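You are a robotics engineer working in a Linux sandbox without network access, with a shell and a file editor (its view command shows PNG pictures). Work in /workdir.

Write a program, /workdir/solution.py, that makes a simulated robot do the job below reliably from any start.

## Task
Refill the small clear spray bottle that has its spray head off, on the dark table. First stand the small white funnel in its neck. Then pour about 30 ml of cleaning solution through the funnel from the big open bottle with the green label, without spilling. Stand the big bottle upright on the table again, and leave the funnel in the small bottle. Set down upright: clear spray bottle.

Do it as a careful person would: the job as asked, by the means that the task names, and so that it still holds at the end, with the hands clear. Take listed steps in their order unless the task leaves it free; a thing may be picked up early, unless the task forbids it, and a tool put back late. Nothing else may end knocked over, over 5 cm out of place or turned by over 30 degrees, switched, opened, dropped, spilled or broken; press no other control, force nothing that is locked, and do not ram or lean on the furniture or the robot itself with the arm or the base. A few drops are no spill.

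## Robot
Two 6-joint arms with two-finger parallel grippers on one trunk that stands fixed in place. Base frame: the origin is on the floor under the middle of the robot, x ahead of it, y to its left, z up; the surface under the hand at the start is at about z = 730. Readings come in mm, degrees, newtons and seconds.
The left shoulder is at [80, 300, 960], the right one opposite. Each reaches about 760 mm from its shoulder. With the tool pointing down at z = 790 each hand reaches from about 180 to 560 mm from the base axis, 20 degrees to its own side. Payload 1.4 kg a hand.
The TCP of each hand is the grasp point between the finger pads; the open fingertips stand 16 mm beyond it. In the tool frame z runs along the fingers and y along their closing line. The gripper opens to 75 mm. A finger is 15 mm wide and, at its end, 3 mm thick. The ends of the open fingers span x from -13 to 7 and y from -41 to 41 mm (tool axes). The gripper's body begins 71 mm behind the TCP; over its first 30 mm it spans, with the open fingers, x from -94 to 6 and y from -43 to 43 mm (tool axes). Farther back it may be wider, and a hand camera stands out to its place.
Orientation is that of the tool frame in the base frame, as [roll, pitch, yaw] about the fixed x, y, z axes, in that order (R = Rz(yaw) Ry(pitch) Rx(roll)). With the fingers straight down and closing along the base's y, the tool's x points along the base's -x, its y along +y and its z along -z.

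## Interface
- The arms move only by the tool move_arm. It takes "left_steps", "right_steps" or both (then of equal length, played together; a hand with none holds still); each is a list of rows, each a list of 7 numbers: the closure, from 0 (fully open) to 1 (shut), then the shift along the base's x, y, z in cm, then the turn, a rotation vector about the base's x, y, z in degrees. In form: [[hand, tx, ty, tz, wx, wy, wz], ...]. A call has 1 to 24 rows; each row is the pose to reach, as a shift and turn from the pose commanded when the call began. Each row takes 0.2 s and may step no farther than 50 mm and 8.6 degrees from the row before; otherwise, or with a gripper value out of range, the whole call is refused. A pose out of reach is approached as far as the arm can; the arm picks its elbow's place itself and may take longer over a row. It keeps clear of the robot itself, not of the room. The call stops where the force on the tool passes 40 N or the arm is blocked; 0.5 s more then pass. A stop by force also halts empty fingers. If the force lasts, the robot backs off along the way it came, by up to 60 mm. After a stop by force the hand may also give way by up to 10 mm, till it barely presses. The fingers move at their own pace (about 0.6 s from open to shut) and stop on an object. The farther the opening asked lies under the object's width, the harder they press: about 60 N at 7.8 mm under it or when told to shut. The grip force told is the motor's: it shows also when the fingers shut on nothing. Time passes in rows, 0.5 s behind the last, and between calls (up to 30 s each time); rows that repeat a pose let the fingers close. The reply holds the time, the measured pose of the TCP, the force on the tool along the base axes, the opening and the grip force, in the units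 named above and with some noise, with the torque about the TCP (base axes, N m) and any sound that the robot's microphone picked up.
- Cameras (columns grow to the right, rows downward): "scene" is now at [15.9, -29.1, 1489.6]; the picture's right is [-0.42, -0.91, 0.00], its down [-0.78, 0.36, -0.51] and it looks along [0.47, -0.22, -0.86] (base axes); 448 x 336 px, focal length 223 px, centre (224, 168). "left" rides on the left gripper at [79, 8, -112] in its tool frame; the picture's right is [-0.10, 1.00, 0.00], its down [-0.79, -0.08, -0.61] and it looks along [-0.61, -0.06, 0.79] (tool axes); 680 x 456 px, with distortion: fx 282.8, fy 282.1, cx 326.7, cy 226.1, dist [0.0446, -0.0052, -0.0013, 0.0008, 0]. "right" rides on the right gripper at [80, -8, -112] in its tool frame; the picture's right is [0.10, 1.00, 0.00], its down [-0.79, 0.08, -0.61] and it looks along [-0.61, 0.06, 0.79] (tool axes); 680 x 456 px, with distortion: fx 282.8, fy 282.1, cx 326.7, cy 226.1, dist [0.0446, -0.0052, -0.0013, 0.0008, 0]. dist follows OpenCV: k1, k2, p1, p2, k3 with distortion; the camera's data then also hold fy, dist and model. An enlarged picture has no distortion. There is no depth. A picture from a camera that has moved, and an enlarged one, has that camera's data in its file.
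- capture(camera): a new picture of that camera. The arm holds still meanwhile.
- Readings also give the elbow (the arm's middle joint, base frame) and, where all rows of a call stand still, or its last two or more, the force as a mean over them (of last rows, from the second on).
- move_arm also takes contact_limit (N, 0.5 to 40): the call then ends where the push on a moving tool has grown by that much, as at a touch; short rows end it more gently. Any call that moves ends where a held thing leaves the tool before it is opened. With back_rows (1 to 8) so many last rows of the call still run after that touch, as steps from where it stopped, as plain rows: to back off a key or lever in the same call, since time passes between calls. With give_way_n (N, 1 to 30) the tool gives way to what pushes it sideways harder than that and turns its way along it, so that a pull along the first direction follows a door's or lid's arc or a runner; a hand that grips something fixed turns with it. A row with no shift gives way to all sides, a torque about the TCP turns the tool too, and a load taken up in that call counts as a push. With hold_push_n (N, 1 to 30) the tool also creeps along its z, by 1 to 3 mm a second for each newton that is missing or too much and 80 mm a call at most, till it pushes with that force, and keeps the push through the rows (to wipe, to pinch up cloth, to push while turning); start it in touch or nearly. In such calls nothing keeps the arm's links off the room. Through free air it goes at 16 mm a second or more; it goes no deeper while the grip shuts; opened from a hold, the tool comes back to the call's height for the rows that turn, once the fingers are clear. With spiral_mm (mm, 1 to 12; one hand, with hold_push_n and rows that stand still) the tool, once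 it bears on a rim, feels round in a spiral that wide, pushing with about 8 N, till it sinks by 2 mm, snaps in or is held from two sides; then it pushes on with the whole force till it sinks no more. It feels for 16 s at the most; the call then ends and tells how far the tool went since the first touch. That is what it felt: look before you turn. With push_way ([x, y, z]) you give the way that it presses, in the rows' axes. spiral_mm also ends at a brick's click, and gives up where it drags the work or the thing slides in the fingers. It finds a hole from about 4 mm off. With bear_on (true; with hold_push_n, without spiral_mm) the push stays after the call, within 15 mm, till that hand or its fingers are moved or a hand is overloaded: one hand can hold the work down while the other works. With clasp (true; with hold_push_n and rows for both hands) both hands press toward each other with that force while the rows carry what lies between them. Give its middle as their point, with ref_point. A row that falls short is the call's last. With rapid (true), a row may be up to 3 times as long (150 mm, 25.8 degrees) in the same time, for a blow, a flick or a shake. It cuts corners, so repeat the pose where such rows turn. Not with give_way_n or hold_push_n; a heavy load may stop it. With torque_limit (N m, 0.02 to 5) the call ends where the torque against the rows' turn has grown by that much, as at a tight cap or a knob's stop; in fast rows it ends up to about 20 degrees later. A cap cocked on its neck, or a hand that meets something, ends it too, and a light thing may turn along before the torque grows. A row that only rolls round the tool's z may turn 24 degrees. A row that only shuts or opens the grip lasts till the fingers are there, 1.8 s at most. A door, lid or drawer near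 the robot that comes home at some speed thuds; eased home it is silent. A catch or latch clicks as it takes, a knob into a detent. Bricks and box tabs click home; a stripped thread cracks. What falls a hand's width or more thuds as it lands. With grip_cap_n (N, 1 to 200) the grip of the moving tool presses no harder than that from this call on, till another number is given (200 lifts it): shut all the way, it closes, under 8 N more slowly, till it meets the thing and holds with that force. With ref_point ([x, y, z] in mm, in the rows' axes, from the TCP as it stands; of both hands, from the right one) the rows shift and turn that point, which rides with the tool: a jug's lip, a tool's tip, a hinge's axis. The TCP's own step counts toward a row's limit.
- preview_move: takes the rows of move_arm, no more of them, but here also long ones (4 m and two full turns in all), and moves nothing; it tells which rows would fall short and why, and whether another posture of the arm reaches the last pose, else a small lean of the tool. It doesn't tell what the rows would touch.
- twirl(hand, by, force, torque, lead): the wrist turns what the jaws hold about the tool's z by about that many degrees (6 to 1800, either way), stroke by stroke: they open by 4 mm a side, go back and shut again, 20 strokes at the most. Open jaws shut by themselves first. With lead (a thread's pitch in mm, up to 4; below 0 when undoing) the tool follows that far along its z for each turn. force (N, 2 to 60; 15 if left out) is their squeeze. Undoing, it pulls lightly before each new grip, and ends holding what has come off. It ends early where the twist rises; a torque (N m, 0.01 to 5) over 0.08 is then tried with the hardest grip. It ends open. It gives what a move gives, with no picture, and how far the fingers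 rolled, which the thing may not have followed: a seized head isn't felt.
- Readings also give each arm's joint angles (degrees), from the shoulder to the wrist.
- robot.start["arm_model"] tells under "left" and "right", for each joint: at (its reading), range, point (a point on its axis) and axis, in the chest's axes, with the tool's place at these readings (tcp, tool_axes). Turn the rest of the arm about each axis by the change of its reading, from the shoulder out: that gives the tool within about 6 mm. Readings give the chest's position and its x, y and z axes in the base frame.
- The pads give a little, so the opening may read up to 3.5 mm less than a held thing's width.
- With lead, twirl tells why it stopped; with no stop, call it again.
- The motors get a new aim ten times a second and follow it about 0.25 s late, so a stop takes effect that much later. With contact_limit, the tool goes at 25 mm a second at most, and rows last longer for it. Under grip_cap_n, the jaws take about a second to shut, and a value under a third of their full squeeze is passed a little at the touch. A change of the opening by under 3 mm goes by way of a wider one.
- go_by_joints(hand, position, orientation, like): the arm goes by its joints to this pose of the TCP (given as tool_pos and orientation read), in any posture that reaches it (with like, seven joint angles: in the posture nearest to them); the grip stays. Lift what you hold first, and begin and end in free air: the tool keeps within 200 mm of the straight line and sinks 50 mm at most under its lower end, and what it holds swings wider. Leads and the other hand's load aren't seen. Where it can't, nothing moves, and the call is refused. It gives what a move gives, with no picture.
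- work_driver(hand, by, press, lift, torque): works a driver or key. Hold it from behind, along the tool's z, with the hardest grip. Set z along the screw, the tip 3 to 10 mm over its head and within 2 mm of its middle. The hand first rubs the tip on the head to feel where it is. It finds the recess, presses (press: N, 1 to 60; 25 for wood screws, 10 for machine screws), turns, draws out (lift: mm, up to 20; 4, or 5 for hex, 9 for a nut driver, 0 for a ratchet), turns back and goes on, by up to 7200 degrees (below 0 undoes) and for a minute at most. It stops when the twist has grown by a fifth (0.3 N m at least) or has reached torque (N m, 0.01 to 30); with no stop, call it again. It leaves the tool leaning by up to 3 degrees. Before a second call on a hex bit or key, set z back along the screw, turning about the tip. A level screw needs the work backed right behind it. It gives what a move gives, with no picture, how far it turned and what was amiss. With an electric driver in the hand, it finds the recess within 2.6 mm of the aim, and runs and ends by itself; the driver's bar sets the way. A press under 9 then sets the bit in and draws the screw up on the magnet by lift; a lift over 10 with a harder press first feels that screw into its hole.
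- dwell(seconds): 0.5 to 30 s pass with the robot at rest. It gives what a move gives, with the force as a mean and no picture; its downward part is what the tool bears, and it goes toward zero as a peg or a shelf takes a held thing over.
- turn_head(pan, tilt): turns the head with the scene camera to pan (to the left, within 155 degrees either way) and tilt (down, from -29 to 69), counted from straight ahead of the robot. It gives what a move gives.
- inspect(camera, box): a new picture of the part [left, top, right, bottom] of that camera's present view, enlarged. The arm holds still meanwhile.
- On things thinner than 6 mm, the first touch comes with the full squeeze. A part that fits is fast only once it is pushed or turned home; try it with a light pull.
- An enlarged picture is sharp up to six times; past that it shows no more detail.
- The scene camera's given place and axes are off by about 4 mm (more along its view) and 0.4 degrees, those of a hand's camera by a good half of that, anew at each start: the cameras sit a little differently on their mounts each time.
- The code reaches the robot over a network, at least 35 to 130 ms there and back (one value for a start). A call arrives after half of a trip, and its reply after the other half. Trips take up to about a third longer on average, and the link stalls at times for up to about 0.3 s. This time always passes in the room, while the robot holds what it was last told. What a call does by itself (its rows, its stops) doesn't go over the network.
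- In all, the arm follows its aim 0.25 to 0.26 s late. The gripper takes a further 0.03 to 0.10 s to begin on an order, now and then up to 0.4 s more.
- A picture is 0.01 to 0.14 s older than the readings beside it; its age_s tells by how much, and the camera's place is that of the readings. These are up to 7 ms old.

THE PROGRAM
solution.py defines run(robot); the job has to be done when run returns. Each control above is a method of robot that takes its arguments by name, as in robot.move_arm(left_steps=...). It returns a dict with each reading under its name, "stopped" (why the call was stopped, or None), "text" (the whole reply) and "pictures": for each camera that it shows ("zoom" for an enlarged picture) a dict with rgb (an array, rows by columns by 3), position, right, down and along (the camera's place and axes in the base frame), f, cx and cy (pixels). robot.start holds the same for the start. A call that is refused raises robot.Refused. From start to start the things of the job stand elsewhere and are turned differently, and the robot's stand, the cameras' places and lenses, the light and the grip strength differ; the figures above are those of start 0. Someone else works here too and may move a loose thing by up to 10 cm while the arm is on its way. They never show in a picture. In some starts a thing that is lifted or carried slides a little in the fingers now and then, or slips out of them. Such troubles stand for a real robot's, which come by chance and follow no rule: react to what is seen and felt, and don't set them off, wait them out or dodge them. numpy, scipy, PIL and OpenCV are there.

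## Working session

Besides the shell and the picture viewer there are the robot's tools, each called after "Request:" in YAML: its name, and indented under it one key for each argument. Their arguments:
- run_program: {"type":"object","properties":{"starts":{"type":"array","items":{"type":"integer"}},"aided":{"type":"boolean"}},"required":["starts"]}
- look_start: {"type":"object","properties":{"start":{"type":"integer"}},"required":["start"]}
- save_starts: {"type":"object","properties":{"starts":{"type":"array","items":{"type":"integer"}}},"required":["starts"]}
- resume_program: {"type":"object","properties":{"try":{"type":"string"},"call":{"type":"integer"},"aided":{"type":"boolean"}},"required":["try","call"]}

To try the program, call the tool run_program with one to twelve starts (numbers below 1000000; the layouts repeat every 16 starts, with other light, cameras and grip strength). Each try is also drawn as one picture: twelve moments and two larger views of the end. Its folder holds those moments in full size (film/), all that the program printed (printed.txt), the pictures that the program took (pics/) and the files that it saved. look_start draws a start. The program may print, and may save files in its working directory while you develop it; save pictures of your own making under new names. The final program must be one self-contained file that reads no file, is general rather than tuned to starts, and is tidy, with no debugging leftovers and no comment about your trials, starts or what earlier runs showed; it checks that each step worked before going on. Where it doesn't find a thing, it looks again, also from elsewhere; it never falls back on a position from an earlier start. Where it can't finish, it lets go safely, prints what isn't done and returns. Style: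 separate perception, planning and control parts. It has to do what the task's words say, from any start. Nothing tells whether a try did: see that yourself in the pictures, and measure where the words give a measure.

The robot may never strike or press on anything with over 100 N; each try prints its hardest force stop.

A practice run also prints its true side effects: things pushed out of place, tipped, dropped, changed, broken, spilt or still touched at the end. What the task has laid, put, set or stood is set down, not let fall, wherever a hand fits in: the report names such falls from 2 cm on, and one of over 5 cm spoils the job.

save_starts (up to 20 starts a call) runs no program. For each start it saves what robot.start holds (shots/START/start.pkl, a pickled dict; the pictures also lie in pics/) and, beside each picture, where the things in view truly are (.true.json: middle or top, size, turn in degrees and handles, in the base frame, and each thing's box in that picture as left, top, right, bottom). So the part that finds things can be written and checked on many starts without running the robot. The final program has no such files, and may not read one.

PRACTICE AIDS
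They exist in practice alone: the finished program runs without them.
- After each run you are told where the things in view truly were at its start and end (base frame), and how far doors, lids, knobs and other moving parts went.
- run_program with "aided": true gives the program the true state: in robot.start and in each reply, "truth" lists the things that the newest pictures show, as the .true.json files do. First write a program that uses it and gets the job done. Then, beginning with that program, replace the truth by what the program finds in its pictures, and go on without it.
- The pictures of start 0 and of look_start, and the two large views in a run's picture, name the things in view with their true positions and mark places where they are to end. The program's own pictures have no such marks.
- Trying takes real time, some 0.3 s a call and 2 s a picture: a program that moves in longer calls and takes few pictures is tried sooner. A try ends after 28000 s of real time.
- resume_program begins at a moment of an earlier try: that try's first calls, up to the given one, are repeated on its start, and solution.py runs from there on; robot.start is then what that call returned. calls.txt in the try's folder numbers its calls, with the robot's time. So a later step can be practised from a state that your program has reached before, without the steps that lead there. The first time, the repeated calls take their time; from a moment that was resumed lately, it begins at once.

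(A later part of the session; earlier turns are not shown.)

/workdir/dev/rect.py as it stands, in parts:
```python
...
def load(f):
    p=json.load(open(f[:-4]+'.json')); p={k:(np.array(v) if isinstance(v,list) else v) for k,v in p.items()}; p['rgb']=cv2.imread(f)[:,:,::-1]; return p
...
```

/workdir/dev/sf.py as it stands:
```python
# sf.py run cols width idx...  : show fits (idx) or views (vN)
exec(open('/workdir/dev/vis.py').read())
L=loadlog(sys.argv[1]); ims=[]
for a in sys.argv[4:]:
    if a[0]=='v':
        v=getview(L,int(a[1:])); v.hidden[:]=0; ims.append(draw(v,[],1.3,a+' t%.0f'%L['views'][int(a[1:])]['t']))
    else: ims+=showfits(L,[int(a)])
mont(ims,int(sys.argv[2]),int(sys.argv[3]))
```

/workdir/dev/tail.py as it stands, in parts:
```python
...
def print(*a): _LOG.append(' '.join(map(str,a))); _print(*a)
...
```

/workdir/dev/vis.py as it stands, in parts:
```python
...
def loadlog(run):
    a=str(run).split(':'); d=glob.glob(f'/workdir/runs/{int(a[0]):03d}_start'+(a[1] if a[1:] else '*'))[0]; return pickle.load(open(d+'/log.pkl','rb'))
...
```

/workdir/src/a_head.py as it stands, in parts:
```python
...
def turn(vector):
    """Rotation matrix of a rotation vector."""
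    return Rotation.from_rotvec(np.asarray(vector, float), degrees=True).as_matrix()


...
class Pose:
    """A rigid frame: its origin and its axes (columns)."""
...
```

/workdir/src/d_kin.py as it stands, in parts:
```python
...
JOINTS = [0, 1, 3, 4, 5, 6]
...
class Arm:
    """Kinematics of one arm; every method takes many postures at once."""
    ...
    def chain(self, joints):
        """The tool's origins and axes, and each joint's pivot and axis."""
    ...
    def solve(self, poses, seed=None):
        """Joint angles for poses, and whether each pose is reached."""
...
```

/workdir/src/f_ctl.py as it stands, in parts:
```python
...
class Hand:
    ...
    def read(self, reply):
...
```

Request:
run_program:
  starts: [73,70,59,50]
  aided: true

```text
start 73: the program ran to its end; ended at 338 s after 234 calls; force stops 0; side effects: none; picture: runs/027_start73/film.png
truly, at the start (base frame, mm): small white funnel middle [203.0, -4.0, 760.0], turned 0.0 degrees; white-topped spray bottle middle [481.0, -194.0, 777.0], turned 99.0 degrees; solution bottle middle [693.0, -333.0, 808.0], turned 118.0 degrees; dark table top [600.0, 192.0, 730.0], turned 180.0 degrees; pink spray button middle [449.0, -281.0, 837.0], slid to -0.0 (shut 0.0, open 5.0); pink spray head middle [449.0, -281.0, 805.0], turned -140.0 degrees; white spray button middle [316.0, -287.0, 740.0], slid to -0.0 (shut 0.0, open 5.0); white spray head middle [344.0, -273.0, 740.0], turned 116.0 degrees; purple spray button middle [506.0, -273.0, 837.0], slid to -0.0 (shut 0.0, open 5.0); dip tube of the white head middle [390.0, -251.0, 736.0], turned to 0.1 degrees (shut -32.0, open 32.0); purple spray head middle [506.0, -273.0, 805.0], turned -30.0 degrees; pink-topped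 spray bottle middle [449.0, -281.0, 776.0], turned -140.0 degrees; dip tube of the pink head middle [452.0, -279.0, 756.0], turned to -0.1 degrees (shut -32.0, open 32.0); blue spray button middle [470.0, 550.0, 837.0], slid to -0.0 (shut 0.0, open 5.0); purple-topped spray bottle middle [506.0, -273.0, 776.0], turned -30.0 degrees; blue spray head middle [470.0, 550.0, 805.0], turned 0.0 degrees
truly, at the end (base frame, mm): small white funnel middle [481.0, -194.0, 828.0], turned -91.0 degrees; white-topped spray bottle middle [481.0, -194.0, 777.0], turned 99.0 degrees; solution bottle middle [695.0, -335.0, 808.0], turned 118.0 degrees; dark table top [600.0, 192.0, 730.0], turned 180.0 degrees; pink spray button middle [449.0, -281.0, 837.0], slid to -0.0 (shut 0.0, open 5.0); pink spray head middle [449.0, -281.0, 805.0], turned -140.0 degrees; white spray button middle [316.0, -287.0, 740.0], slid to -0.0 (shut 0.0, open 5.0); white spray head middle [344.0, -273.0, 740.0], turned 116.0 degrees; purple spray button middle [506.0, -273.0, 837.0], slid to -0.0 (shut 0.0, open 5.0); purple spray head middle [506.0, -273.0, 805.0], turned -30.0 degrees; dip tube of the white head middle [390.0, -251.0, 736.0], turned to 0.1 degrees (shut -32.0, open 32.0); pink-topped spray bottle middle [449.0, -281.0, 776.0], turned -140.0 degrees; dip tube of the pink head middle [452.0, -279.0, 756.0], turned to -0.1 degrees (shut -32.0, open 32.0); purple-topped spray bottle middle [506.0, -273.0, 776.0], turned -30.0 degrees; dip tube of the purple head middle [502.0, -275.0, 756.0], turned to -0.1 degrees (shut -32.0, open 32.0); blue spray button middle [470.0, 550.0, 837.0], slid to -0.0 (shut 0.0, open 5.0)
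truly, parts that move: pink spray button slides from 0 (shut) to 5 (open) mm: -0 at the start, -0 to -0 on the way, -0 at the end; white spray button slides from 0 (shut) to 5 (open) mm: -0 at the start, -0 to -0 on the way, -0 at the end; purple spray button slides from 0 (shut) to 5 (open) mm: -0 at the start, -0 to -0 on the way, -0 at the end; dip tube of the white head turns from -32 (shut) to 32 (open) degrees: 0.1 at the start, 0.1 to 0.1 on the way, 0.1 at the end; dip tube of the pink head turns from -32 (shut) to 32 (open) degrees: -0.1 at the start, -0.1 to -0.1 on the way, -0.1 at the end; blue spray button slides from 0 (shut) to 5 (open) mm: -0 at the start, -0 to -0 on the way, -0 at the end; dip tube of the purple head turns from -32 (shut) to 32 (open) degrees: -0.1 at the start, -0.1 to -0.1 on the way, -0.1 at the end; flip lid of the solution bottle turns from 0 (shut) to 150 (open) degrees: -0 at the start, -0 to -0 on the way, -0 at the end
Trouble: the funnel isn't where it was.
Done: the funnel stands in the spray bottle, which holds about 30 ml.
real 991 cpu 130

start 70: the program ran to its end; ended at 212 s after 165 calls; force stops 0; side effects: none; picture: runs/027_start70/film.png
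truly, at the start (base frame, mm): small white funnel middle [288.0, -67.0, 760.0], turned -94.0 degrees; white-topped spray bottle middle [242.0, -213.0, 777.0], turned -39.0 degrees; solution bottle middle [680.0, -210.0, 808.0], turned -148.0 degrees; dark table top [600.0, 292.0, 730.0], turned -180.0 degrees; pink spray button middle [423.0, -181.0, 837.0], slid to -0.0 (shut 0.0, open 5.0); pink spray head middle [423.0, -181.0, 805.0], turned -140.0 degrees; purple spray button middle [480.0, -173.0, 837.0], slid to -0.0 (shut 0.0, open 5.0); purple spray head middle [480.0, -173.0, 805.0], turned -30.0 degrees; pink-topped spray bottle middle [423.0, -181.0, 776.0], turned -140.0 degrees; dip tube of the pink head middle [426.0, -179.0, 756.0], turned to -0.1 degrees (shut -32.0, open 32.0); purple-topped spray bottle middle [480.0, -173.0, 776.0], turned -30.0 degrees; white spray head middle [149.0, -130.0, 740.0], turned -60.0 degrees; white spray button middle [176.0, -115.0, 740.0], slid to -0.0 (shut 0.0, open 5.0); dip tube of the purple head middle [476.0, -174.0, 756.0], turned to -0.1 degrees (shut -32.0, open 32.0); blue spray button middle [470.0, 650.0, 837.0], slid to -0.0 (shut 0.0, open 5.0); blue spray head middle [470.0, 650.0, 805.0], turned 0.0 degrees
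truly, at the end (base frame, mm): small white funnel middle [242.0, -213.0, 828.0], turned -168.0 degrees; white-topped spray bottle middle [242.0, -213.0, 777.0], turned -39.0 degrees; solution bottle middle [685.0, -209.0, 808.0], turned -149.0 degrees; dark table top [600.0, 292.0, 730.0], turned -180.0 degrees; pink spray button middle [423.0, -181.0, 837.0], slid to -0.0 (shut 0.0, open 5.0); pink spray head middle [423.0, -181.0, 805.0], turned -140.0 degrees; purple spray button middle [480.0, -173.0, 837.0], slid to -0.0 (shut 0.0, open 5.0); purple spray head middle [480.0, -173.0, 805.0], turned -30.0 degrees; pink-topped spray bottle middle [423.0, -181.0, 776.0], turned -140.0 degrees; dip tube of the pink head middle [426.0, -179.0, 756.0], turned to -0.1 degrees (shut -32.0, open 32.0); purple-topped spray bottle middle [480.0, -173.0, 776.0], turned -30.0 degrees; dip tube of the purple head middle [476.0, -174.0, 756.0], turned to -0.1 degrees (shut -32.0, open 32.0)
truly, parts that move: pink spray button slides from 0 (shut) to 5 (open) mm: -0 at the start, -0 to -0 on the way, -0 at the end; purple spray button slides from 0 (shut) to 5 (open) mm: -0 at the start, -0 to -0 on the way, -0 at the end; dip tube of the pink head turns from -32 (shut) to 32 (open) degrees: -0.1 at the start, -0.1 to -0.1 on the way, -0.1 at the end; white spray button slides from 0 (shut) to 5 (open) mm: -0 at the start, -0 to -0 on the way, -0 at the end; dip tube of the purple head turns from -32 (shut) to 32 (open) degrees: -0.1 at the start, -0.1 to -0.1 on the way, -0.1 at the end; blue spray button slides from 0 (shut) to 5 (open) mm: -0 at the start, -0 to -0 on the way, -0 at the end; flip lid of the solution bottle turns from 0 (shut) to 150 (open) degrees: -0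 at the start, -0 to -0 on the way, -0 at the end
Done: the funnel stands in the spray bottle, which holds about 26 ml.
real 724 cpu 53

start 59: the program ran to its end; ended at 317 s after 128 calls; force stops 0; side effects: none; picture: runs/027_start59/film.png
truly, at the start (base frame, mm): small white funnel middle [588.0, 36.0, 760.0], turned -113.0 degrees; white-topped spray bottle middle [564.0, -82.0, 777.0], turned -1.0 degrees; solution bottle middle [753.0, -231.0, 808.0], turned 94.0 degrees; dark table top [600.0, 242.0, 730.0], turned 180.0 degrees; blue spray button middle [470.0, 600.0, 837.0], slid to -0.0 (shut 0.0, open 5.0); blue spray head middle [470.0, 600.0, 805.0], turned 0.0 degrees; blue-topped spray bottle middle [470.0, 600.0, 776.0], turned 0.0 degrees; white spray button middle [522.0, -310.0, 740.0], slid to -0.0 (shut 0.0, open 5.0); pink spray button middle [625.0, -231.0, 837.0], slid to -0.0 (shut 0.0, open 5.0)
truly, at the end (base frame, mm): small white funnel middle [684.0, -6.0, 746.0], turned -113.0 degrees; white-topped spray bottle middle [564.0, -82.0, 777.0], turned -1.0 degrees; solution bottle middle [753.0, -231.0, 808.0], turned 94.0 degrees; dark table top [600.0, 242.0, 730.0], turned 180.0 degrees; flip lid of the solution bottle middle [750.0, -80.0, 750.0], turned to -0.0 degrees (shut 0.0, open 150.0); teal cap middle [750.0, -80.0, 740.0], turned 180.0 degrees; purple-topped spray bottle middle [682.0, -223.0, 776.0], turned -30.0 degrees; dip tube of the purple head middle [678.0, -225.0, 756.0], turned to -0.1 degrees (shut -32.0, open 32.0); dip tube of the pink head middle [628.0, -230.0, 756.0], turned to -0.1 degrees (shut -32.0, open 32.0); pink-topped spray bottle middle [625.0, -231.0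, 776.0], turned -140.0 degrees; purple spray head middle [682.0, -223.0, 805.0], turned -30.0 degrees; purple spray button middle [682.0, -223.0, 837.0], slid to -0.0 (shut 0.0, open 5.0); pink spray head middle [625.0, -231.0, 805.0], turned -140.0 degrees; pink spray button middle [625.0, -231.0, 837.0], slid to -0.0 (shut 0.0, open 5.0); dip tube of the white head middle [601.0, -286.0, 741.0], turned to -0.1 degrees (shut -32.0, open 32.0); white spray head middle [552.0, -302.0, 740.0], turned 104.0 degrees
truly, parts that move: blue spray button slides from 0 (shut) to 5 (open) mm: -0 at the start, -0 to -0 on the way, -0 at the end; white spray button slides from 0 (shut) to 5 (open) mm: -0 at the start, -0 to -0 on the way, -0 at the end; pink spray button slides from 0 (shut) to 5 (open) mm: -0 at the start, -0 to -0 on the way, -0 at the end; flip lid of the solution bottle turns from 0 (shut) to 150 (open) degrees: -0 at the start, -0 to -0 on the way, -0 at the end; purple spray button slides from 0 (shut) to 5 (open) mm: -0 at the start, -0 to -0 on the way, -0 at the end; dip tube of the pink head turns from -32 (shut) to 32 (open) degrees: -0.1 at the start, -0.1 to -0.1 on the way, -0.1 at the end; dip tube of the purple head turns from -32 (shut) to 32 (open) degrees: -0.1 at the start, -0.1 to -0.1 on the way, -0.1 at the end; dip tube of the white head turns from -32 (shut) to 32 (open) degrees: -0.1 at the start, -0.1 to -0.1 on the way, -0.1 at the end
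Trouble: the funnel isn't where it was.
Trouble: the left arm can't reach [664.   9. 744.].
Trouble: the left arm can't reach [664.  10. 743.].
Trouble: the left arm can't reach [665.   5. 744.].
Trouble: the left arm can't reach [664.  10. 743.].
Trouble: the left arm was held up: it lags behind.
Trouble: row 1 steps farther than a row can; nothing moved.
Trouble: row 1 steps farther than a row can; nothing moved.
Trouble: row 1 steps farther than a row can; nothing moved.
Trouble: row 1 steps farther than a row can; nothing moved.
Trouble: row 1 steps farther than a row can; nothing moved.
Trouble: row 1 steps farther than a row can; nothing moved.
Trouble: row 1 steps farther than a row can; nothing moved.
Trouble: row 1 steps farther than a row can; nothing moved.
Trouble: row 1 steps farther than a row can; nothing moved.
Trouble: row 1 steps farther than a row can; nothing moved.
Trouble: row 1 steps farther than a row can; nothing moved.
Not done: the funnel isn't seen in the spray bottle; only 0 ml have been poured.
real 696 cpu 207

start 50: the program ran to its end; ended at 835 s after 460 calls; force stops 0; side effects: none; picture: runs/027_start50/film.png
truly, at the start (base frame, mm): small white funnel middle [274.0, 26.0, 760.0], turned -159.0 degrees; white-topped spray bottle middle [422.0, -76.0, 777.0], turned -60.0 degrees; solution bottle middle [780.0, -278.0, 808.0], turned -113.0 degrees; dark table top [600.0, 242.0, 730.0], turned 180.0 degrees; blue-topped spray bottle middle [470.0, 600.0, 776.0], turned 0.0 degrees; folded duster middle [699.0, 435.0, 741.0]; pink spray button middle [533.0, -151.0, 837.0], slid to -0.0 (shut 0.0, open 5.0); white spray button middle [427.0, -219.0, 740.0], slid to -0.0 (shut 0.0, open 5.0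); white spray head middle [457.0, -208.0, 740.0], turned 111.0 degrees; green spray head middle [580.0, 620.0, 807.0], turned -120.0 degrees; pink spray head middle [533.0, -151.0, 805.0], turned -140.0 degrees; green-topped spray bottle middle [580.0, 620.0, 777.0], turned -120.0 degrees; dip tube of the green head middle [580.0, 616.0, 756.0], turned to -0.1 degrees (shut -32.0, open 32.0); pink-topped spray bottle middle [533.0, -151.0, 776.0], turned -140.0 degrees; dip tube of the white head middle [504.0, -188.0, 736.0], turned to 0.4 degrees (shut -32.0, open 32.0); purple spray button middle [589.0, -142.0, 837.0], slid to -0.0 (shut 0.0, open 5.0)
truly, at the end (base frame, mm): small white funnel middle [422.0, -76.0, 828.0], turned 156.0 degrees; white-topped spray bottle middle [422.0, -76.0, 777.0], turned -60.0 degrees; solution bottle middle [780.0, -278.0, 808.0], turned -113.0 degrees; dark table top [600.0, 242.0, 730.0], turned 180.0 degrees; white spray button middle [427.0, -219.0, 740.0], slid to -0.0 (shut 0.0, open 5.0); white spray head middle [457.0, -208.0, 740.0], turned 111.0 degrees; pink spray button middle [533.0, -151.0, 837.0], slid to -0.0 (shut 0.0, open 5.0); pink spray head middle [533.0, -151.0, 805.0], turned -140.0 degrees
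truly, parts that move: pink spray button slides from 0 (shut) to 5 (open) mm: -0 at the start, -0 to -0 on the way, -0 at the end; white spray button slides from 0 (shut) to 5 (open) mm: -0 at the start, -0 to -0 on the way, -0 at the end; dip tube of the green head turns from -32 (shut) to 32 (open) degrees: -0.1 at the start, -0.1 to -0.1 on the way, -0.1 at the end; dip tube of the white head turns from -32 (shut) to 32 (open) degrees: 0.4 at the start, 0.4 to 0.4 on the way, 0.4 at the end; purple spray button slides from 0 (shut) to 5 (open) mm: -0 at the start, -0 to -0 on the way, -0 at the end; dip tube of the pink head turns from -32 (shut) to 32 (open) degrees: -0.1 at the start, -0.1 to -0.1 on the way, -0.1 at the end; dip tube of the purple head turns from -32 (shut) to 32 (open) degrees: -0.1 at the start, -0.1 to -0.1 on the way, -0.1 at the end; flip lid of the solution bottle turns from 0 (shut) to 150 (open) degrees: -0 at the start, -0 to -0 on the way, -0 at the end
Trouble: the right arm can't reach [ 797. -280.  772.].
Trouble: the right arm can't reach [ 787. -275.  794.].
Trouble: the right arm was held up: it lags behind.
Trouble: the right arm can't reach [ 778. -278.  787.].
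Trouble: the right arm can't reach [ 786. -278.  794.].
Trouble: the right arm can't reach [ 780. -281.  799.].
Trouble: the right arm can't reach [ 790. -279.  795.].
Trouble: the solution bottle isn't where it was.
Trouble: the right arm can't reach [ 785. -278.  794.].
Trouble: the right arm can't reach [ 786. -275.  794.].
Trouble: the solution bottle isn't where it was.
Trouble: the right arm can't reach [ 786. -275.  794.].
Trouble: the right arm can't reach [ 789. -278.  795.].
Not done: only 0 ml have been poured.
real 1603 cpu 268
```

```bash
cd /workdir; cut -c1-220 runs/027_start59/log.txt | head -48; echo; grep -v " tip \| held " runs/027_start50/log.txt | cut -c1-200 | head -60; echo; grep -v " tip " runs/027_start73/log.txt | cut -c1-200 | head -32
```

```text
  6.3 #10 f32 v2 survey [('spray bottle', [562.0, -87.0]), ('solution bottle', [753.0, -236.0]), ('capped bottle', [625.0, -237.0]), ('capped bottle', [683.0, -229.0]), ('funnel', [587.0, 32.0])]
  6.3 #10 f32 v2 plan ['right', '25 Grip(yaw=(30), pitch=55, height=57.0, pad=(-4, 0, 0))', '28 30']
 39.3 #11 f32 v2 travel right [ 292.  -296.2 1128.8] lag [-0.1 -0.4 -0.2  0.7  0.2 -0.1]
 39.3 #12 f33 v3 calibrate True [  78.6   -6.7 -113.4] s1.00 m0.98
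 44.7 #13 f33 v3 travel right [545.2   8.8 893.6] lag [ 0.  -0.4  0.1 -0.4  0.   0.1]
 44.7 #14 f35 v4 sight right funnel [589.7  44.6 736.3] [-0.7 -0.9] s1.00 m0.96 F[588, 36, 760] t0
Trouble: the funnel isn't where it was.
 54.0 #19 f39 v6 travel right [ 225.6 -294.5 1089.4] lag [ 0.1  0.   0.2 -0.2 -0.2 -0.3]
 55.1 #27 f71 v8 survey [('spray bottle', [563.0, -87.0]), ('solution bottle', [753.0, -236.0]), ('funnel', [710.0, -20.0]), ('capped bottle', [625.0, -237.0]), ('capped bottle', [683.0, -229.0])]
 55.1 #27 f71 v8 plan None
 55.1 #27 f71 v8 plan ['left', '1 Grip(yaw=np.float64(337.11183291086945), pitch=110, height=57.0, pad=(-4, 0, 5))', '11 (array([-194.4,    9.4,    0. ]), (0))']
 87.9 #28 f71 v8 travel left [ 293.   294.6 1128.8] lag [ 0.2 -0.1 -0.3  0.6  0.1 -0. ]
 87.9 #29 f72 v9 calibrate True [  79.3    7.7 -113.4] s1.00 m1.00
 94.3 #31 f72 v9 travel left [599.2  28.  849.5] lag [-0.1 -0.3  0.   0.3  0.2  0. ]
 94.3 #32 f74 v10 sight left funnel [708.7 -14.1 713.7] [-48.1  20.3] s1.00 m1.00 F[684, -6, 746] t69
 96.8 #34 f76 v11 sight left funnel [713.8 -12.3 715.5] [-47.3  20.6] s1.00 m1.00 F[684, -6, 746] t69
 98.7 #35 f76 v11    go err [ 1.9 -1.7  6.9] [-0.3 -0.7  0.1]
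 98.7 #36 f78 v12 sight left funnel [714.9 -13.1 714.5] [-45.5  19.9] s1.00 m0.84 F[684, -6, 746] t69
Trouble: the left arm can't reach [664.   9. 744.].
101.6 #37 f78 v12    go err [ -2.1   1.1 -10.3] [ 0.3  0.9 -0.1]
107.8 #39 f78 v12 travel left [ 225.2  295.9 1088.9] lag [-0.4 -0.1  0.3 -0.2 -0.1 -0.3]
108.9 #47 f113 v14 survey [('spray bottle', [563.0, -87.0]), ('funnel', [710.0, -20.0]), ('solution bottle', [753.0, -236.0]), ('capped bottle', [625.0, -237.0]), ('capped bottle', [683.0, -229.0])]
108.9 #47 f113 v14 plan None
108.9 #47 f113 v14 plan ['left', '-4 Grip(yaw=np.float64(337.1654196238947), pitch=110, height=57.0, pad=(-4, 0, 5))', '11 (array([-194.4,    9.3,    0. ]), (0))']
146.0 #49 f113 v14 travel left [597.8  28.4 844.5] lag [-0.1  0.1  0.1  0.4  0.   0.2]
146.0 #50 f115 v15 sight left funnel [709.4 -14.1 714.1] [-48.3  20.5] s1.00 m1.00 F[684, -6, 746] t69
148.5 #52 f117 v16 sight left funnel [714.3 -11.5 715.5] [-47.6  20.2] s1.00 m1.00 F[684, -6, 746] t69
150.6 #54 f119 v17 sight left funnel [715.2 -11.2 713.3] [-46.1  18.7] s1.00 m0.88 F[684, -6, 746] t69
Trouble: the left arm can't reach [664.  10. 743.].
153.4 #55 f119 v17    go err [ -2.4   1.8 -11.2] [ 0.5  1.1 -0.1]
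160.4 #57 f119 v17 travel left [ 223.9  292.7 1092.5] lag [ 0.7  0.4 -0.9  0.8 -0.   0.5]
161.5 #65 f150 v19 survey [('spray bottle', [563.0, -87.0]), ('funnel', [710.0, -20.0]), ('solution bottle', [753.0, -236.0]), ('capped bottle', [625.0, -237.0]), ('capped bottle', [683.0, -229.0])]
161.5 #65 f150 v19 plan None
161.5 #65 f150 v19 plan ['left', '-4 Grip(yaw=np.float64(337.2195148541247), pitch=110, height=57.0, pad=(-4, 0, 5))', '11 (array([-194.4,    9.3,    0. ]), (0))']
198.6 #67 f150 v19 travel left [597.7  28.4 843. ] lag [-0.1  0.4 -0.4  1.   0.1  0.3]
198.6 #68 f152 v20 sight left funnel [709.4 -14.1 714.4] [-48.4  20.4] s1.00 m1.00 F[684, -6, 746] t69
200.9 #70 f154 v21 sight left funnel [714.3 -11.7 715.5] [-47.5  20.2] s1.00 m1.00 F[684, -6, 746] t69
202.9 #72 f156 v22 sight left funnel [717.4 -12.2 718.3] [-48.   19.4] s1.00 m0.86 F[684, -6, 746] t69
204.5 #74 f158 v23 sight left funnel [710.4 -12.1 703.7] [-47.5  19.4] s0.77 m0.88 F[684, -6, 746] t69
205.8 #75 f158 v23    go err [ 4.2 -1.   5.8] [-0.6 -0.9 -0. ]
205.8 #76 f160 v24 sight left funnel [717.9 -14.5 715.8] [-47.3  17.3] s0.83 m0.56 F[684, -6, 746] t69
Trouble: the left arm can't reach [665.   5. 744.].
209.0 #77 f160 v24    go err [-10.4   5.4 -21.6] [0.5 2.3 0.6]
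216.0 #79 f160 v24 travel left [ 225.4  296.3 1088.3] lag [-0.6  0.4  0.1  0.1 -0.4 -0.8]
217.1 #87 f192 v26 survey [('spray bottle', [563.0, -87.0]), ('funnel', [710.0, -20.0]), ('solution bottle', [753.0, -236.0]), ('capped bottle', [624.0, -237.0]), ('capped bottle', [683.0, -229.0])]
217.1 #87 f192 v26 plan None
217.1 #87 f192 v26 plan ['left', '-4 Grip(yaw=np.float64(337.2259652502936), pitch=110, height=57.0, pad=(-4, 0, 5))', '11 (array([-194.4,    9.3,    0. ]), (0))']
254.2 #89 f192 v26 travel left [597.7  27.1 844.9] lag [-0.   0.3 -0.5  1.  -0.1  0. ]

  8.1 #14 f26 v2 survey [('spray bottle', [414.0, -81.0]), ('solution bottle', [770.0, -283.0]), ('capped bottle', [524.0, -156.0]), ('capped bottle', [579.0, -147.0]), ('funnel', [268.0, 21.0])]
  8.1 #14 f26 v2 plan ['right', '27 Grip(yaw=(75), pitch=70, height=57.0, pad=(-4, 0, 0))', '28 30']
 24.9 #15 f26 v2 travel right [ 292.8 -295.2 1128.9] lag [-0.1 -0.5  0.   0.3 -0.1  0. ]
 24.9 #16 f27 v3 calibrate True [  81.6   -8.5 -115.3] s1.00 m0.98
 30.0 #17 f27 v3 travel right [260.4  -7.6 901.9] lag [ 0.1 -0.2  0.1 -0.3  0.1  0.1]
 30.0 #18 f29 v4 sight right funnel [276.1  17.5 728.6] [1.2 2.3] s1.00 m0.97 F[274, 26, 760] t0
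 32.3 #20 f31 v5 sight right funnel [278.3  19.4 729.6] [1.3 2.2] s1.00 m0.95 F[274, 26, 760] t0
 33.9 #22 f33 v6 sight right funnel [277.7  21.5 730.4] [1.3 2.3] s1.00 m0.87 F[274, 26, 760] t0
 35.4 #24 f35 v7 sight right funnel [278.1  22.5 730.8] [1.3 2.3] s1.00 m0.90 F[274, 26, 760] t0
 36.7 #26 f37 v8 sight right funnel [278.1  22.5 731. ] [1.3 2.3] s1.00 m0.88 F[274, 26, 760] t0
 47.8 #32 f39 v9 travel right [410.  -83.1 912. ] lag [ 0.1 -0.1  0.2 -0.   0.1 -0.1]
 78.1 #61 f91 v22 travel right [ 226.5 -295.7 1092.7] lag [ 0.4  0.3 -0.7  0.   0.8  0.5]
 79.2 #72 f120 v24 survey [('solution bottle', [770.0, -283.0]), ('capped bottle', [524.0, -156.0]), ('capped bottle', [579.0, -147.0]), ('spray bottle with the funnel', [415.0, -81.0])]
 79.2 #72 f120 v24 plan ['right', '21 Grip(yaw=(0), pitch=25, height=78, pad=(-3, 0, 0))', '26 Pour(yaw=(-60), skew=-15)', '29 (array([516.8, 300.3, 913.6]),)']
102.9 #74 f120 v24 travel left [474.7 175.5 877.3] lag [ 0.  -0.5  0.5 -0.3  0.2  0.2]
102.9 #75 f124 v25 sight left spray bottle with the funnel [426.  -77.3 735.1] [0.5 0.2] s1.00 m0.86 (rigid 0.82 cone 0.81 body 0.86) S[422, -76, 777] t0
107.9 #76 f124 v25 travel right [ 619.4 -284.2  904.9] lag [-0.2  0.2 -0.6  0.9 -0.1 -0.1]
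107.9 #77 f126 v26 sight right solution bottle [ 774.9 -279.1  712.1] [3.1 2.2] s1.00 m0.63 B[780, -278, 808] t0
111.1 #79 f128 v27 sight right solution bottle [ 783.8 -283.7  716.8] [1.7 3.1] s0.67 m0.66 B[780, -278, 808] t0
113.2 #81 f130 v28 sight right solution bottle [ 780.6 -283.4  717.2] [3.7 2.9] s1.00 m0.64 B[780, -278, 808] t0
115.4 #83 f132 v29 sight right solution bottle [ 782.1 -282.1  718.9] [3.6 2.9] s0.95 m0.71 B[780, -278, 808] t0
117.9 #84 f132 v29    go err [ -8.9  -1.2 -26.8] [-0.3  2.9 -0.1]
117.9 #86 f136 v31 sight right solution bottle [ 759.  -282.1  715. ] [9.  3.2] s0.44 m0.70 B[780, -278, 808] t0
119.9 #88 f138 v32 sight right solution bottle [ 770.5 -280.8  726.7] [4.5 2.8] s0.70 m0.61 B[780, -278, 808] t0
121.9 #89 f138 v32    go err [10.3 -1.5 34. ] [ 0.1 -4.  -0.5]
121.9 #91 f142 v34 sight right solution bottle [ 797.8 -284.2  696.4] [0.3 3.1] s0.58 m0.60 B[780, -278, 808] t0
Trouble: the right arm can't reach [ 797. -280.  772.].
132.3 #94 f142 v34 travel right [ 222.4 -295.  1090.3] lag [-0.2  0.  -0.3  0.8 -0.2  0.3]
139.3 #96 f142 v34 travel left [ 224.   295.3 1090.2] lag [ 0.3 -0.4  0.2 -0.   0.5  0.5]
140.4 #107 f171 v36 survey [('solution bottle', [770.0, -283.0]), ('capped bottle', [524.0, -156.0]), ('spray bottle with the funnel', [415.0, -81.0]), ('capped bottle', [579.0, -147.0])]
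140.4 #107 f171 v36 plan ['right', '21 Grip(yaw=(20), pitch=25, height=78, pad=(-3, 0, 0))', '26 Pour(yaw=(-60), skew=-15)', '28 (array([414.7, 313.8, 913.6]),)']
161.9 #109 f171 v36 travel left [405.7 177.9 903. ] lag [-0.  -0.1  0.4 -0.2  0.2  0.2]
161.9 #110 f175 v37 sight left spray bottle with the funnel [424.3 -76.6 735.8] [0.5 1.2] s1.00 m0.89 (rigid 0.82 cone 0.89 body 0.83) S[422, -76, 777] t0
167.0 #111 f175 v37 travel right [ 626.6 -334.3  904.8] lag [ 0.1  0.2 -0.8  1.5  0.5  0.3]
167.0 #112 f177 v38 sight right solution bottle [ 774.6 -277.4  712.9] [2.3 2. ] s1.00 m0.76 B[780, -278, 808] t0
170.2 #114 f179 v39 sight right solution bottle [ 778.5 -280.7  716.8] [4.1 3.3] s0.68 m0.70 B[780, -278, 808] t0
172.3 #116 f181 v40 sight right solution bottle [ 782.3 -278.4  717.7] [2.6 2.9] s1.00 m0.83 B[780, -278, 808] t0
174.3 #118 f183 v41 sight right solution bottle [ 784.6 -278.1  719.1] [2.8 2.7] s0.95 m0.77 B[780, -278, 808] t0
Trouble: the right arm can't reach [ 787. -275.  794.].
184.2 #121 f183 v41 travel right [ 223.9 -294.4 1086.4] lag [ 0.5 -0.2  0.8 -0.2  0.3  0.3]
191.0 #123 f183 v41 travel left [ 224.9  296.1 1091. ] lag [-0.3 -0.3 -0.  -0.1 -0.  -0.2]
192.1 #134 f212 v43 survey [('solution bottle', [770.0, -283.0]), ('capped bottle', [524.0, -156.0]), ('capped bottle', [579.0, -147.0]), ('spray bottle with the funnel', [415.0, -81.0])]
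192.1 #134 f212 v43 plan ['right', '13 Grip(yaw=(0), pitch=25, height=78, pad=(-3, 0, 0))', '26 Pour(yaw=(-60), skew=-15)', '25 (array([414.7, 407.7, 947.9]),)']
212.3 #136 f212 v43 travel left [405.7 277.3 910.5] lag [-0.1 -0.2  0.2  0.1  0.2  0.1]
212.3 #137 f216 v44 sight left spray bottle with the funnel [429.2 -73.5 734.6] [0.5 0.9] s1.00 m0.93 (rigid 0.85 cone 0.93 body 0.83) S[422, -76, 777] t0
217.3 #138 f216 v44 travel right [ 617.8 -282.8  903. ] lag [-0.  -0.1  0.4  0.1 -0.2  0.1]
217.3 #139 f218 v45 sight right solution bottle [ 775.6 -281.1  711.8] [3.  2.1] s1.00 m0.65 B[780, -278, 808] t0
220.6 #141 f220 v46 sight right solution bottle [ 782.8 -283.4  716.6] [1.9 3.3] s0.66 m0.68 B[780, -278, 808] t0
222.7 #143 f222 v47 sight right solution bottle [ 780.7 -279.8  716.9] [3.7 2.8] s1.00 m0.66 B[780, -278, 808] t0
224.8 #145 f224 v48 sight right solution bottle [ 781.9 -278.8  719. ] [3.6 2.9] s0.94 m0.71 B[780, -278, 808] t0
227.3 #146 f224 v48    go err [ 4.9 -1.4 17.2] [ 0.1 -1.9 -0.3]
227.3 #147 f226 v49 sight right solution bottle [ 778.1 -282.5  722.9] [2.8 3.1] s0.47 m0.72 B[780, -278, 808] t0
229.6 #148 f226 v49    go err [ -4.8   1.1 -19.6] [-0.1  1.6  0.2]
229.6 #149 f228 v50 sight right solution bottle [ 785.3 -281.2  719.6] [2.4 3.1] s0.69 m0.80 B[780, -278, 808] t0
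235.6 #151 f228 v50    go err [ -2.9  -0.6 -11.2] [-0.1  1.1 -0.1]
242.1 #153 f228 v50 travel right [ 222.1 -294.7 1089.7] lag [-0.1 -0.2 -0.   0.6 -0.2  0.3]
248.4 #155 f228 v50 travel left [ 223.7  295.4 1090.5] lag [-0.4 -0.5  0.2 -0.1 -0.3 -0.3]
249.5 #166 f257 v52 survey [('solution bottle', [770.0, -283.0]), ('capped bottle', [524.0, -156.0]), ('spray bottle with the funnel', [415.0, -81.0]), ('capped bottle', [579.0, -147.0])]
249.5 #166 f257 v52 plan ['right', '13 Grip(yaw=(0), pitch=25, height=78, pad=(-3, 0, 0))', '26 Pour(yaw=(-60), skew=-15)', '21 (array([516.9, 300.3, 913.6]),)']
271.1 #168 f257 v52 travel left [475.1 175.5 877.1] lag [-0.  -0.3  0.2 -0.1  0.1  0. ]

  5.8 #13 f25 v2 survey [('spray bottle', [481.0, -197.0]), ('capped bottle', [450.0, -284.0]), ('capped bottle', [506.0, -276.0]), ('funnel', [203.0, -7.0]), ('solution bottle', [694.0, -336.0])]
  5.8 #13 f25 v2 plan None
  5.8 #13 f25 v2 plan ['right', '12 Grip(yaw=(-15), pitch=120, height=61.0, pad=(-4, 0, 0))', '25 (array([66.8, 62.4,  0. ]), 0)']
 30.5 #14 f25 v2 travel right [ 293.2 -295.1 1128.4] lag [ 0.3 -0.5  0.2  0.1  0.4 -0. ]
 30.5 #15 f26 v3 calibrate True [  80.5   -6.5 -113.8] s1.00 m1.00
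 37.1 #17 f26 v3 travel right [239.1 -16.6 902.9] lag [ 0.1  0.  -0.3  0.2  0.3 -0. ]
 37.1 #18 f28 v4 sight right funnel [202.8  17.7 727.4] [-3.  -3.7] s1.00 m1.00 F[203, -4, 760] t0
Trouble: the funnel isn't where it was.
 46.3 #23 f32 v6 travel right [ 224.4 -295.4 1091. ] lag [-0.4 -0.1 -0.2  0.2 -0.4 -0.5]
 47.4 #34 f64 v8 survey [('spray bottle', [481.0, -197.0]), ('funnel', [256.0, -125.0]), ('capped bottle', [450.0, -284.0]), ('capped bottle', [506.0, -276.0]), ('solution bottle', [695.0, -336.0])]
 47.4 #34 f64 v8 plan None
 47.4 #34 f64 v8 plan ['left', '-9 Grip(yaw=np.float64(293.68377597574107), pitch=160, height=57.0, pad=(-4, 0, 5))', '17 (array([ 80.5, -11. ,   0. ]), (0))']
 80.0 #35 f64 v8 travel left [ 293.3  295.7 1129.8] lag [ 0.2 -0.1 -0.4  0.6  0.5  0.2]
 80.0 #36 f65 v9 calibrate True [  80.7    5.8 -113.1] s1.00 m0.88
 86.2 #38 f65 v9 travel left [231.5 -72.1 882.4] lag [ 0.1 -0.1 -0.4  0.7  0.   0.2]
 86.2 #39 f67 v10 sight left funnel [ 256.8 -134.   736.6] [-20.6  50.3] s1.00 m0.89 F[243, -96, 746] t69
 88.4 #41 f69 v11 sight left funnel [ 256.5 -134.7  736.4] [-21.1  50.2] s1.00 m0.72 F[243, -96, 746] t69
 90.2 #43 f71 v12 sight left funnel [ 252.2 -135.8  736.3] [-20.7  50.1] s1.00 m0.96 F[243, -96, 746] t69
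 91.7 #45 f73 v13 sight left funnel [ 250.1 -134.6  732.8] [-19.4  48.6] s1.00 m0.74 F[243, -96, 746] t69
 93.3 #47 f75 v14 sight left funnel [ 250.1 -133.9  735.9] [-20.3  50.1] s1.00 m0.92 F[243, -96, 746] t69
 94.8 #49 f77 v15 sight left funnel [ 250.9 -134.9  733.1] [-19.4  48.5] s1.00 m0.74 F[243, -96, 746] t69
 96.4 #51 f79 v16 sight left funnel [ 250.6 -134.   736.1] [-20.4  50.1] s1.00 m0.90 F[243, -96, 746] t69
 98.0 #53 f81 v17 sight left funnel [ 250.9 -134.6  733.2] [-19.6  48.5] s1.00 m0.73 F[243, -96, 746] t69
 99.6 #55 f83 v18 sight left funnel [ 252.2 -133.2  735.8] [-20.6  50. ] s1.00 m0.91 F[243, -96, 746] t69
103.2 #58 f85 v19 held [-0.5  0.   9.4] [ 55.2  -0.4 -15.3] s0.77 m0.96 open 50.2 10.2 | at [ 240.1 -107.6  745.3] t70.6 F[242, -96, 746] t69
106.7 #60 f85 v19    go err [-2.4  4.5 -5.6] [1.2 0.7 0.1]
108.4 #61 f85 v19 travel left [311.1 -84.4 823.3] lag [ 0.1 -0.6  0.3  0.  -0.4  0.1]
108.4 #62 f87 v20 held [-0.5  0.   9.4] [ 55.2  -0.4 -15.3] s0.77 m0.94 open 50.2 10.1 | at [ 321.8 -108.6  806.6] t74.3 F[322, -98, 806] t73
110.6 #64 f89 v21 held [-0.5  0.   9.4] [ 55.2  -0.3 -15.3] s0.76 m0.96 open 50.2 10.1 | at [ 323.  -118.9  787.6] t71.2 F[326, -107, 787] t70
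112.3 #65 f89 v21    go err [-2.9  3.6 -7.4] [1.  0.6 0. ]
125.8 #72 f89 v21 travel left [ 225.3  293.7 1094.2] lag [ 0.8  0.8 -1.5  0.9  0.4  0.4]
126.8 #83 f120 v23 survey [('spray bottle', [481.0, -197.0]), ('funnel', [338.0, -135.0]), ('capped bottle', [450.0, -284.0]), ('capped bottle', [506.0, -276.0]), ('solution bottle', [695.0, -336.0])]
```

```bash
cd /workdir && cat > dev/jr.py <<'E'
# jr.py run:start side t0 t1 : commanded and reached joints per call
exec(open('/workdir/dev/vis.py').read())
L=loadlog(sys.argv[1]); s=sys.argv[2]; arm=Arm(L['start'],s); print(arm.limits.T)
def P(r): return Pose(np.array(r[s+'_tool_pos']),Rotation.from_euler('xyz',r[s+'_orientation'],degrees=True).as_matrix())
aim=P(L['start']); np.set_printoptions(precision=1)
for i,(n,k,r) in enumerate(L['calls']):
    if n=='move_arm' and s+'_steps' in k:
        row=k[s+'_steps'][-1]; aim=Pose(aim.p+10*np.array(row[1:4]),turn(row[4:])@aim.R)
        q=np.array(r[s+'_joint angles'])[JOINTS]; c=arm.solve([aim],q)[0][0]
        if float(sys.argv[3])<r['t']<float(sys.argv[4]): print(i+1,'%.0f'%r['t'],len(k[s+'_steps']),'q',q,'cmd-q',c-q,'p',P(r).p,'aim-p',aim.p-P(r).p,'F',np.array(r[s+'_wrist_force']),r['stopped'] or '')
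E
python3 dev/jr.py 27:50 right 105 125; python3 dev/jr.py 27:50 right 215 236;  python3 dev/jr.py 27:59 left 90 102; python3 dev/jr.py 27:59 left 250 300; python3 - <<'E'
exec(open('/workdir/dev/vis.py').read())
L=loadlog('27:50'); arm=Arm(L['start'],'right'); p=arm.chain(np.array([0,20,0,0,90,0.]))[2][0]; print(p, np.linalg.norm(np.diff(p,axis=0),axis=1))
for e in (0,5,10,15,20,25,30,35,40,50):
    p=arm.chain(np.array([0,20,arm.limits[2,0]+e,0,90,0.]))[2][0]; print(e,np.linalg.norm((p[3]-p[1])[[0,2]]))
E
```

```text
[[-148.  -88.    2.  -88.    2. -118.]
 [ 173.  118.  175.   88.  178.  118.]]
76 108 19 q [ 1.9 37.6 79.9 19.  91.3  1.3] cmd-q [ 0.   0.6 -0.2 -1.  -0.1  0.1] p [ 619.4 -284.2  904.9] aim-p [ 3.9  0.3 -1.9] F [-6.6 -1.1 -0.5] 
78 111 11 q [ 3.1 55.5 68.2 -5.5 94.  -0.5] cmd-q [ 0.1  0.8 -0.5 -0.5  0.  -0.1] p [ 725.1 -276.3  871.4] aim-p [ 2.   1.7 -3.4] F [-1.3  0.   1.2] 
80 113 6 q [  2.9  63.6  66.5 -13.1  94.   -1.2] cmd-q [-0.2  0.7 -0.1 -1.1  0.  -0.4] p [ 736.  -279.   817.5] aim-p [ 1.5 -1.7 -3.7] F [-7.4  0.6  2.2] 
82 115 6 q [ 2.6 74.7 46.4 -2.8 93.4 -1.5] cmd-q [-0.1  0.7 -0.6  0.8 -0.  -0. ] p [ 765.7 -279.2  802.6] aim-p [-1.6 -1.7 -6.4] F [-12.7   0.4   2.3] 
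84 118 8 q [ 2.6 91.6 17.3 12.6 93.6 -1.5] cmd-q [-0.1 -0.1 -2.7  0.5  0.3  0.4] p [ 776.6 -279.5  767.2] aim-p [ 6.9 -1.6 20.1] F [ 4.3  0.6 -3.9] 
87 120 4 q [ 2.8 88.4 17.4 18.3 93.7 -1.4] cmd-q [ 0.1 -0.8 -1.7  0.8  0.4  0.5] p [ 770.  -276.5  787.9] aim-p [ 4.6 -0.2 19.4] F [-3.9 -0.7 -0.5] 
89 122 5 q [ 2.7 78.5 32.9  4.2 94.  -1. ] cmd-q [-0.1  1.1 -1.   1.1  0.1  0.3] p [ 785.5 -278.7  835.8] aim-p [-2.1 -1.2 -9.9] F [-15.5  -0.9   1. ] 
[[-148.  -88.    2.  -88.    2. -118.]
 [ 173.  118.  175.   88.  178.  118.]]
138 217 19 q [ 2.  37.3 80.8 18.4 91.3  1.5] cmd-q [-0.   0.5 -0.1 -1.  -0.1 -0.3] p [ 617.8 -282.8  903. ] aim-p [ 3.3 -1.  -1.8] F [-5.2  0.3  0.1] 
140 221 11 q [ 2.9 55.3 68.9 -6.5 93.5 -0.3] cmd-q [ 0.   0.7 -0.2 -0.3  0.1 -0.4] p [ 725.3 -277.   871.6] aim-p [ 0.2 -0.4 -5.5] F [3.6 0.1 0.9] 
142 223 6 q [  2.9  63.1  67.8 -13.8  93.9  -1.7] cmd-q [ 0.2  0.8 -0.5 -0.6  0.5 -0.1] p [ 733.  -278.4  816.5] aim-p [ 1.6  0.6 -3.9] F [-6.1 -1.   1.7] 
144 225 6 q [ 3.1 74.6 46.5 -2.2 94.4 -1.2] cmd-q [-0.   0.9 -1.1  1.  -0.   0.4] p [ 763.6 -276.2  800.6] aim-p [-1.   0.7 -6.1] F [-9.9 -1.2  1.9] 
146 227 8 q [ 2.8 89.6 14.8 12.4 94.1 -1. ] cmd-q [ 0.   1.8 -0.1  0.9 -0.3  0.2] p [ 790.3 -276.4  811.3] aim-p [ -7.5   0.1 -24.3] F [0.4 1.  3.4] 
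148 230 5 q [ 2.8 83.8 32.3  3.4 93.7 -1.6] cmd-q [-0.2 -0.9 -0.5 -0.1 -0.2 -0.1] p [ 775.7 -277.3  778.4] aim-p [ 4.7 -1.7 14.7] F [11.8  0.2 -3.3] 
150 231 4 q [ 2.7 90.6 16.6 11.3 93.8 -1.6] cmd-q [-0.1 -1.8  3.8 -2.   0.3  0.4] p [ 785.4 -277.9  788.5] aim-p [-0.6 -2.3  0.9] F [ 2.6 -0.2 -1. ] 
151 236 18 q [  3.1  62.8  68.1 -11.3  94.3  -1.4] cmd-q [ 0.2 -1.1 -0.5 -0.2  0.2  0.4] p [ 725.4 -276.9  808.3] aim-p [ 5.9  1.  17.8] F [ 0.2 -1.  -3.2] 
[[-148.  -88.    2.  -88.    2. -118.]
 [ 173.  118.  175.   88.  178.  118.]]
30 91 12 q [16.2  7.6 93.8 26.  93.   2.3] cmd-q [ 0.2  0.6 -1.  -0.   0.1  0.2] p [ 514.2  175.  1051.2] aim-p [ 3.4 -2.7  2. ] F [-6.5  1.9 -4.2] 
31 94 12 q [27.6 48.3 78.   4.3 93.9  3.2] cmd-q [ 0.2  0.8 -0.5 -0.5 -0.   0.1] p [599.2  28.  849.5] aim-p [ 1.  -3.6 -3.9] F [-4.8  3.1  1.2] 
33 97 8 q [26.8 65.6 57.  11.4 92.9  2.6] cmd-q [-0.3  1.  -0.9  0.6 -0.4 -0.1] p [635.7  17.  788.5] aim-p [-0.4  1.5 -6.2] F [-4.7  2.3  1.9] 
35 99 5 q [26.  76.6 39.  19.3 91.5  2.4] cmd-q [-0.3  1.1 -0.5  0.7 -0.4 -0.2] p [656.5  11.9 768.1] aim-p [ -2.4   3.1 -10.4] F [-10.1   5.6   3.4] 
37 102 10 q [26.2 58.  67.4 10.5 91.5  2.6] cmd-q [ 0.1 -1.   0.1  0.1  0.3  0.1] p [612.4  31.6 803.8] aim-p [ 0.8 -2.1  9.7] F [ 6.9 -3.1 -1.2] 
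[[-148.  -88.    2.  -88.    2. -118.]
 [ 173.  118.  175.   88.  178.  118.]]
88 251 13 q [14.7  8.6 90.5 42.3 92.3  2.2] cmd-q [ 0.5  0.9 -0.9 -0.4  0.2  0.3] p [ 474.   196.4 1026.4] aim-p [ 4.6 -4.5  0.5] F [-5.8  2.  -3.1] 
89 254 13 q [27.7 48.9 77.5  5.  93.7  3.3] cmd-q [ 0.2  0.9 -0.6 -0.6  0.3  0.1] p [597.7  27.1 844.9] aim-p [ 1.8 -3.5 -3.5] F [-5.6  2.9  0.7] 
91 257 8 q [26.7 65.6 58.4 10.  92.6  2.7] cmd-q [-0.2  1.2 -1.7  1.1 -0.2 -0. ] p [633.6  17.8 783.4] aim-p [ 1.1  0.7 -5.4] F [-9.1  4.   1.4] 
93 259 6 q [26.2 76.6 39.7 19.1 92.2  2.4] cmd-q [-0.4  1.7 -1.6  1.1 -0.5 -0.1] p [654.5  12.9 763.9] aim-p [ -1.1   2.9 -10.4] F [-1.9  0.1  1.6] 
95 262 10 q [26.4 59.1 66.4 11.8 92.2  2.4] cmd-q [ 0.3 -1.3  0.9 -0.6  0.4  0.4] p [609.5  32.  795.8] aim-p [ 0.3 -2.3  9.4] F [ 6.6 -3.4 -2.4] 
96 265 14 q [14.9 15.6 83.8 44.8 91.5  2.2] cmd-q [-0.3 -0.5  0.1  0.8 -0.2 -0. ] p [ 492.9  187.6 1012.2] aim-p [-3.6  2.6  2.1] F [ 4.2 -1.1  1.2] 
97 268 14 q [  2.2 -32.9 102.9  80.8  90.8   1.8] cmd-q [-0.1 -0.3  0.4  0.3 -0.1  0.1] p [ 225.2  294.8 1090.7] aim-p [-2.5 -0.2 -1.9] F [ 0.4 -2.8  0.7] 
[[  59.98 -300.02  919.1 ]
 [  79.93 -300.01  960.  ]
 [ 170.25 -300.   1208.09]
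 [ 197.71 -300.01 1458.81]
 [ 185.86 -300.09 1541.85]
 [ 235.03 -300.1  1561.46]] [ 45.51 264.02 252.22  83.88  52.93]
0 513.5305122020656
5 515.3463739582629
10 516.1817611397412
15 516.0350810389593
20 514.9066133170465
25 512.7985094805601
30 509.7147888576174
35 505.6613310841182
40 500.6458651202693
50 487.7689811465786
```

```bash
cd /workdir && python3 - <<'E'
exec(open('/workdir/dev/vis.py').read())
L=loadlog('27:50')
for i in list(range(81,92))+list(range(143,151)):
    n,k,r=L['calls'][i]; print(i+1,n,r['t'],r['right_tool_pos'],r['right_joint angles'],[l for l in r['text'].split('\n') if not l.startswith(('left_','right_','chest','head','t:','taken'))][:1] if n=='move_arm' else '')
print(np.array(L['calls'][83][1]['right_steps']))
SC=pickle.load(open('/workdir/dev/scenes.pkl','rb'))
for n in sorted(SC):
    d=dict(SC[n]['things']); b=d['solution bottle'][:2]; print(n,b.round(),'dist %.0f'%min(np.linalg.norm(b-[80,s*300]) for s in(1,-1)),'small',d['spray bottle'][:2].round(),'funnel',d['funnel'][:2].round())
E
```

```text
82 move_arm 115.4 [765.7, -279.2, 802.6] [2.6, 74.7, 0.0, 46.4, -2.8, 93.4, -1.5] ["right joints allow a turn about the tool's z of: [120.0, -110.0]"]Traceback (most recent call last):
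  File "<stdin>", line 4, in <module>
KeyError: 't'
```

```bash
cd /workdir && python3 - <<'E'
exec(open('/workdir/dev/vis.py').read())
L=loadlog('27:50')
print(L['calls'][82][2].keys())
print(np.array(L['calls'][83][1]['right_steps'])); print(L['calls'][83][2]['text'])
SC=pickle.load(open('/workdir/dev/scenes.pkl','rb'))
for n in sorted(SC):
    d=dict(SC[n]['things']); b=d['solution bottle'][:2]; print(n,b.round(),'dist %.0f'%min(np.linalg.norm(b-[80,s*300]) for s in(1,-1)),'small',d['spray bottle'][:2].round(),'funnel',d['funnel'][:2].round())
for i in range(28,35):
    v=L['views'][i]; print(i,v['call'],v['p'])
E
python3 dev/sf.py 27:50 3 560 125 127 129 131 135 137
```

```text
dict_keys(['stopped', 'text', '1.30 times; it has an f, cx and cy of its own', 'truth'])
[[ 0.    0.26  0.01 -0.1   0.01 -0.13  0.  ]
 [ 0.    0.67  0.03 -0.28  0.   -0.07 -0.  ]
 [ 0.    1.18 -0.06 -0.49  0.12 -0.01 -0.64]
 [ 0.    1.57 -0.05 -0.61  0.12  0.02 -0.64]
 [ 0.    1.82 -0.04 -0.72  0.12  0.06 -0.64]
 [ 0.    1.92 -0.03 -0.81  0.17  0.08 -0.67]
 [ 0.    1.94 -0.03 -0.87  0.17  0.1  -0.67]
 [ 0.    1.94 -0.03 -0.88  0.17  0.11 -0.67]]
t: 117.9
left_tool_pos: [475.2, 175.0, 877.4]
left_orientation: [179.6, 37.8, 74.9]
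left_wrist_force: [-4.1, -0.1, -0.3]
left_ft_torque: [0.04, -0.04, 0.05]
left_opening: 74.8
left_grip_force: 0.0
left_joint angles: [7.9, 41.5, 0.0, 73.3, 70.4, 52.5, -98.9]
left_elbow: [251.1, 275.6, 1158.5]
right_tool_pos: [776.6, -279.5, 767.2]
right_orientation: [-174.0, 58.4, -174.7]
right_wrist_force: [4.3, 0.6, -3.9]
right_ft_torque: [0.01, 0.14, -0.01]
right_opening: 74.9
right_grip_force: 0.1
right_joint angles: [2.6, 91.6, 0.0, 17.3, 12.6, 93.6, -1.5]
right_elbow: [342.9, -284.3, 951.2]
right joints allow a turn about the tool's z of: [120.0, -50.0]
chest position: [0.1, -0.0, 960.0]
chest axes: [[1.0, 0.0, 0.0], [0.0, 1.0, 0.0], [0.0, 0.0, 1.0]]
head pan, tilt: [-0.1, 68.8]
0 [580. -89.] dist 542 small [314. -73.] funnel [408. -73.]
1 [ 684. -279.] dist 604 small [ 408. -239.] funnel [ 316. -194.]
2 [ 783. -278.] dist 703 small [425. -75.] funnel [278.  28.]
3 [481. 321.] dist 402 small [456.   5.] funnel [367. 212.]
4 [ 784. -276.] dist 704 small [ 490. -319.] funnel [345.  -3.]
5 [ 687. -358.] dist 609 small [ 467. -342.] funnel [ 404. -180.]
6 [ 672. -206.] dist 599 small [ 235. -208.] funnel [283. -62.]
7 [ 686. -240.] dist 609 small [408. -65.] funnel [270.  67.]
8 [ 685. -221.] dist 610 small [418. -75.] funnel [265.  16.]
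9 [ 690. -332.] dist 611 small [ 478. -192.] funnel [203.  -3.]
10 [ 700. -277.] dist 620 small [ 535. -250.] funnel [528.  -0.]
11 [ 757. -228.] dist 680 small [565. -80.] funnel [589.  39.]
12 [534. 307.] dist 454 small [484.  72.] funnel [361. 197.]
14 [ 734. -208.] dist 660 small [ 512. -207.] funnel [ 478. -113.]
15 [ 740. -265.] dist 661 small [ 408. -369.] funnel [ 373. -214.]
28 83 [ 625.53 -289.12  785.76]
29 85 [ 635.67 -288.91  758.23]
30 86 [ 635.67 -288.91  758.23]
31 88 [ 628.86 -286.54  785.11]
32 90 [ 646.17 -286.82  812.36]
33 91 [ 646.17 -286.82  812.36]
34 98 [  10.4   -0.  1479. ]
```

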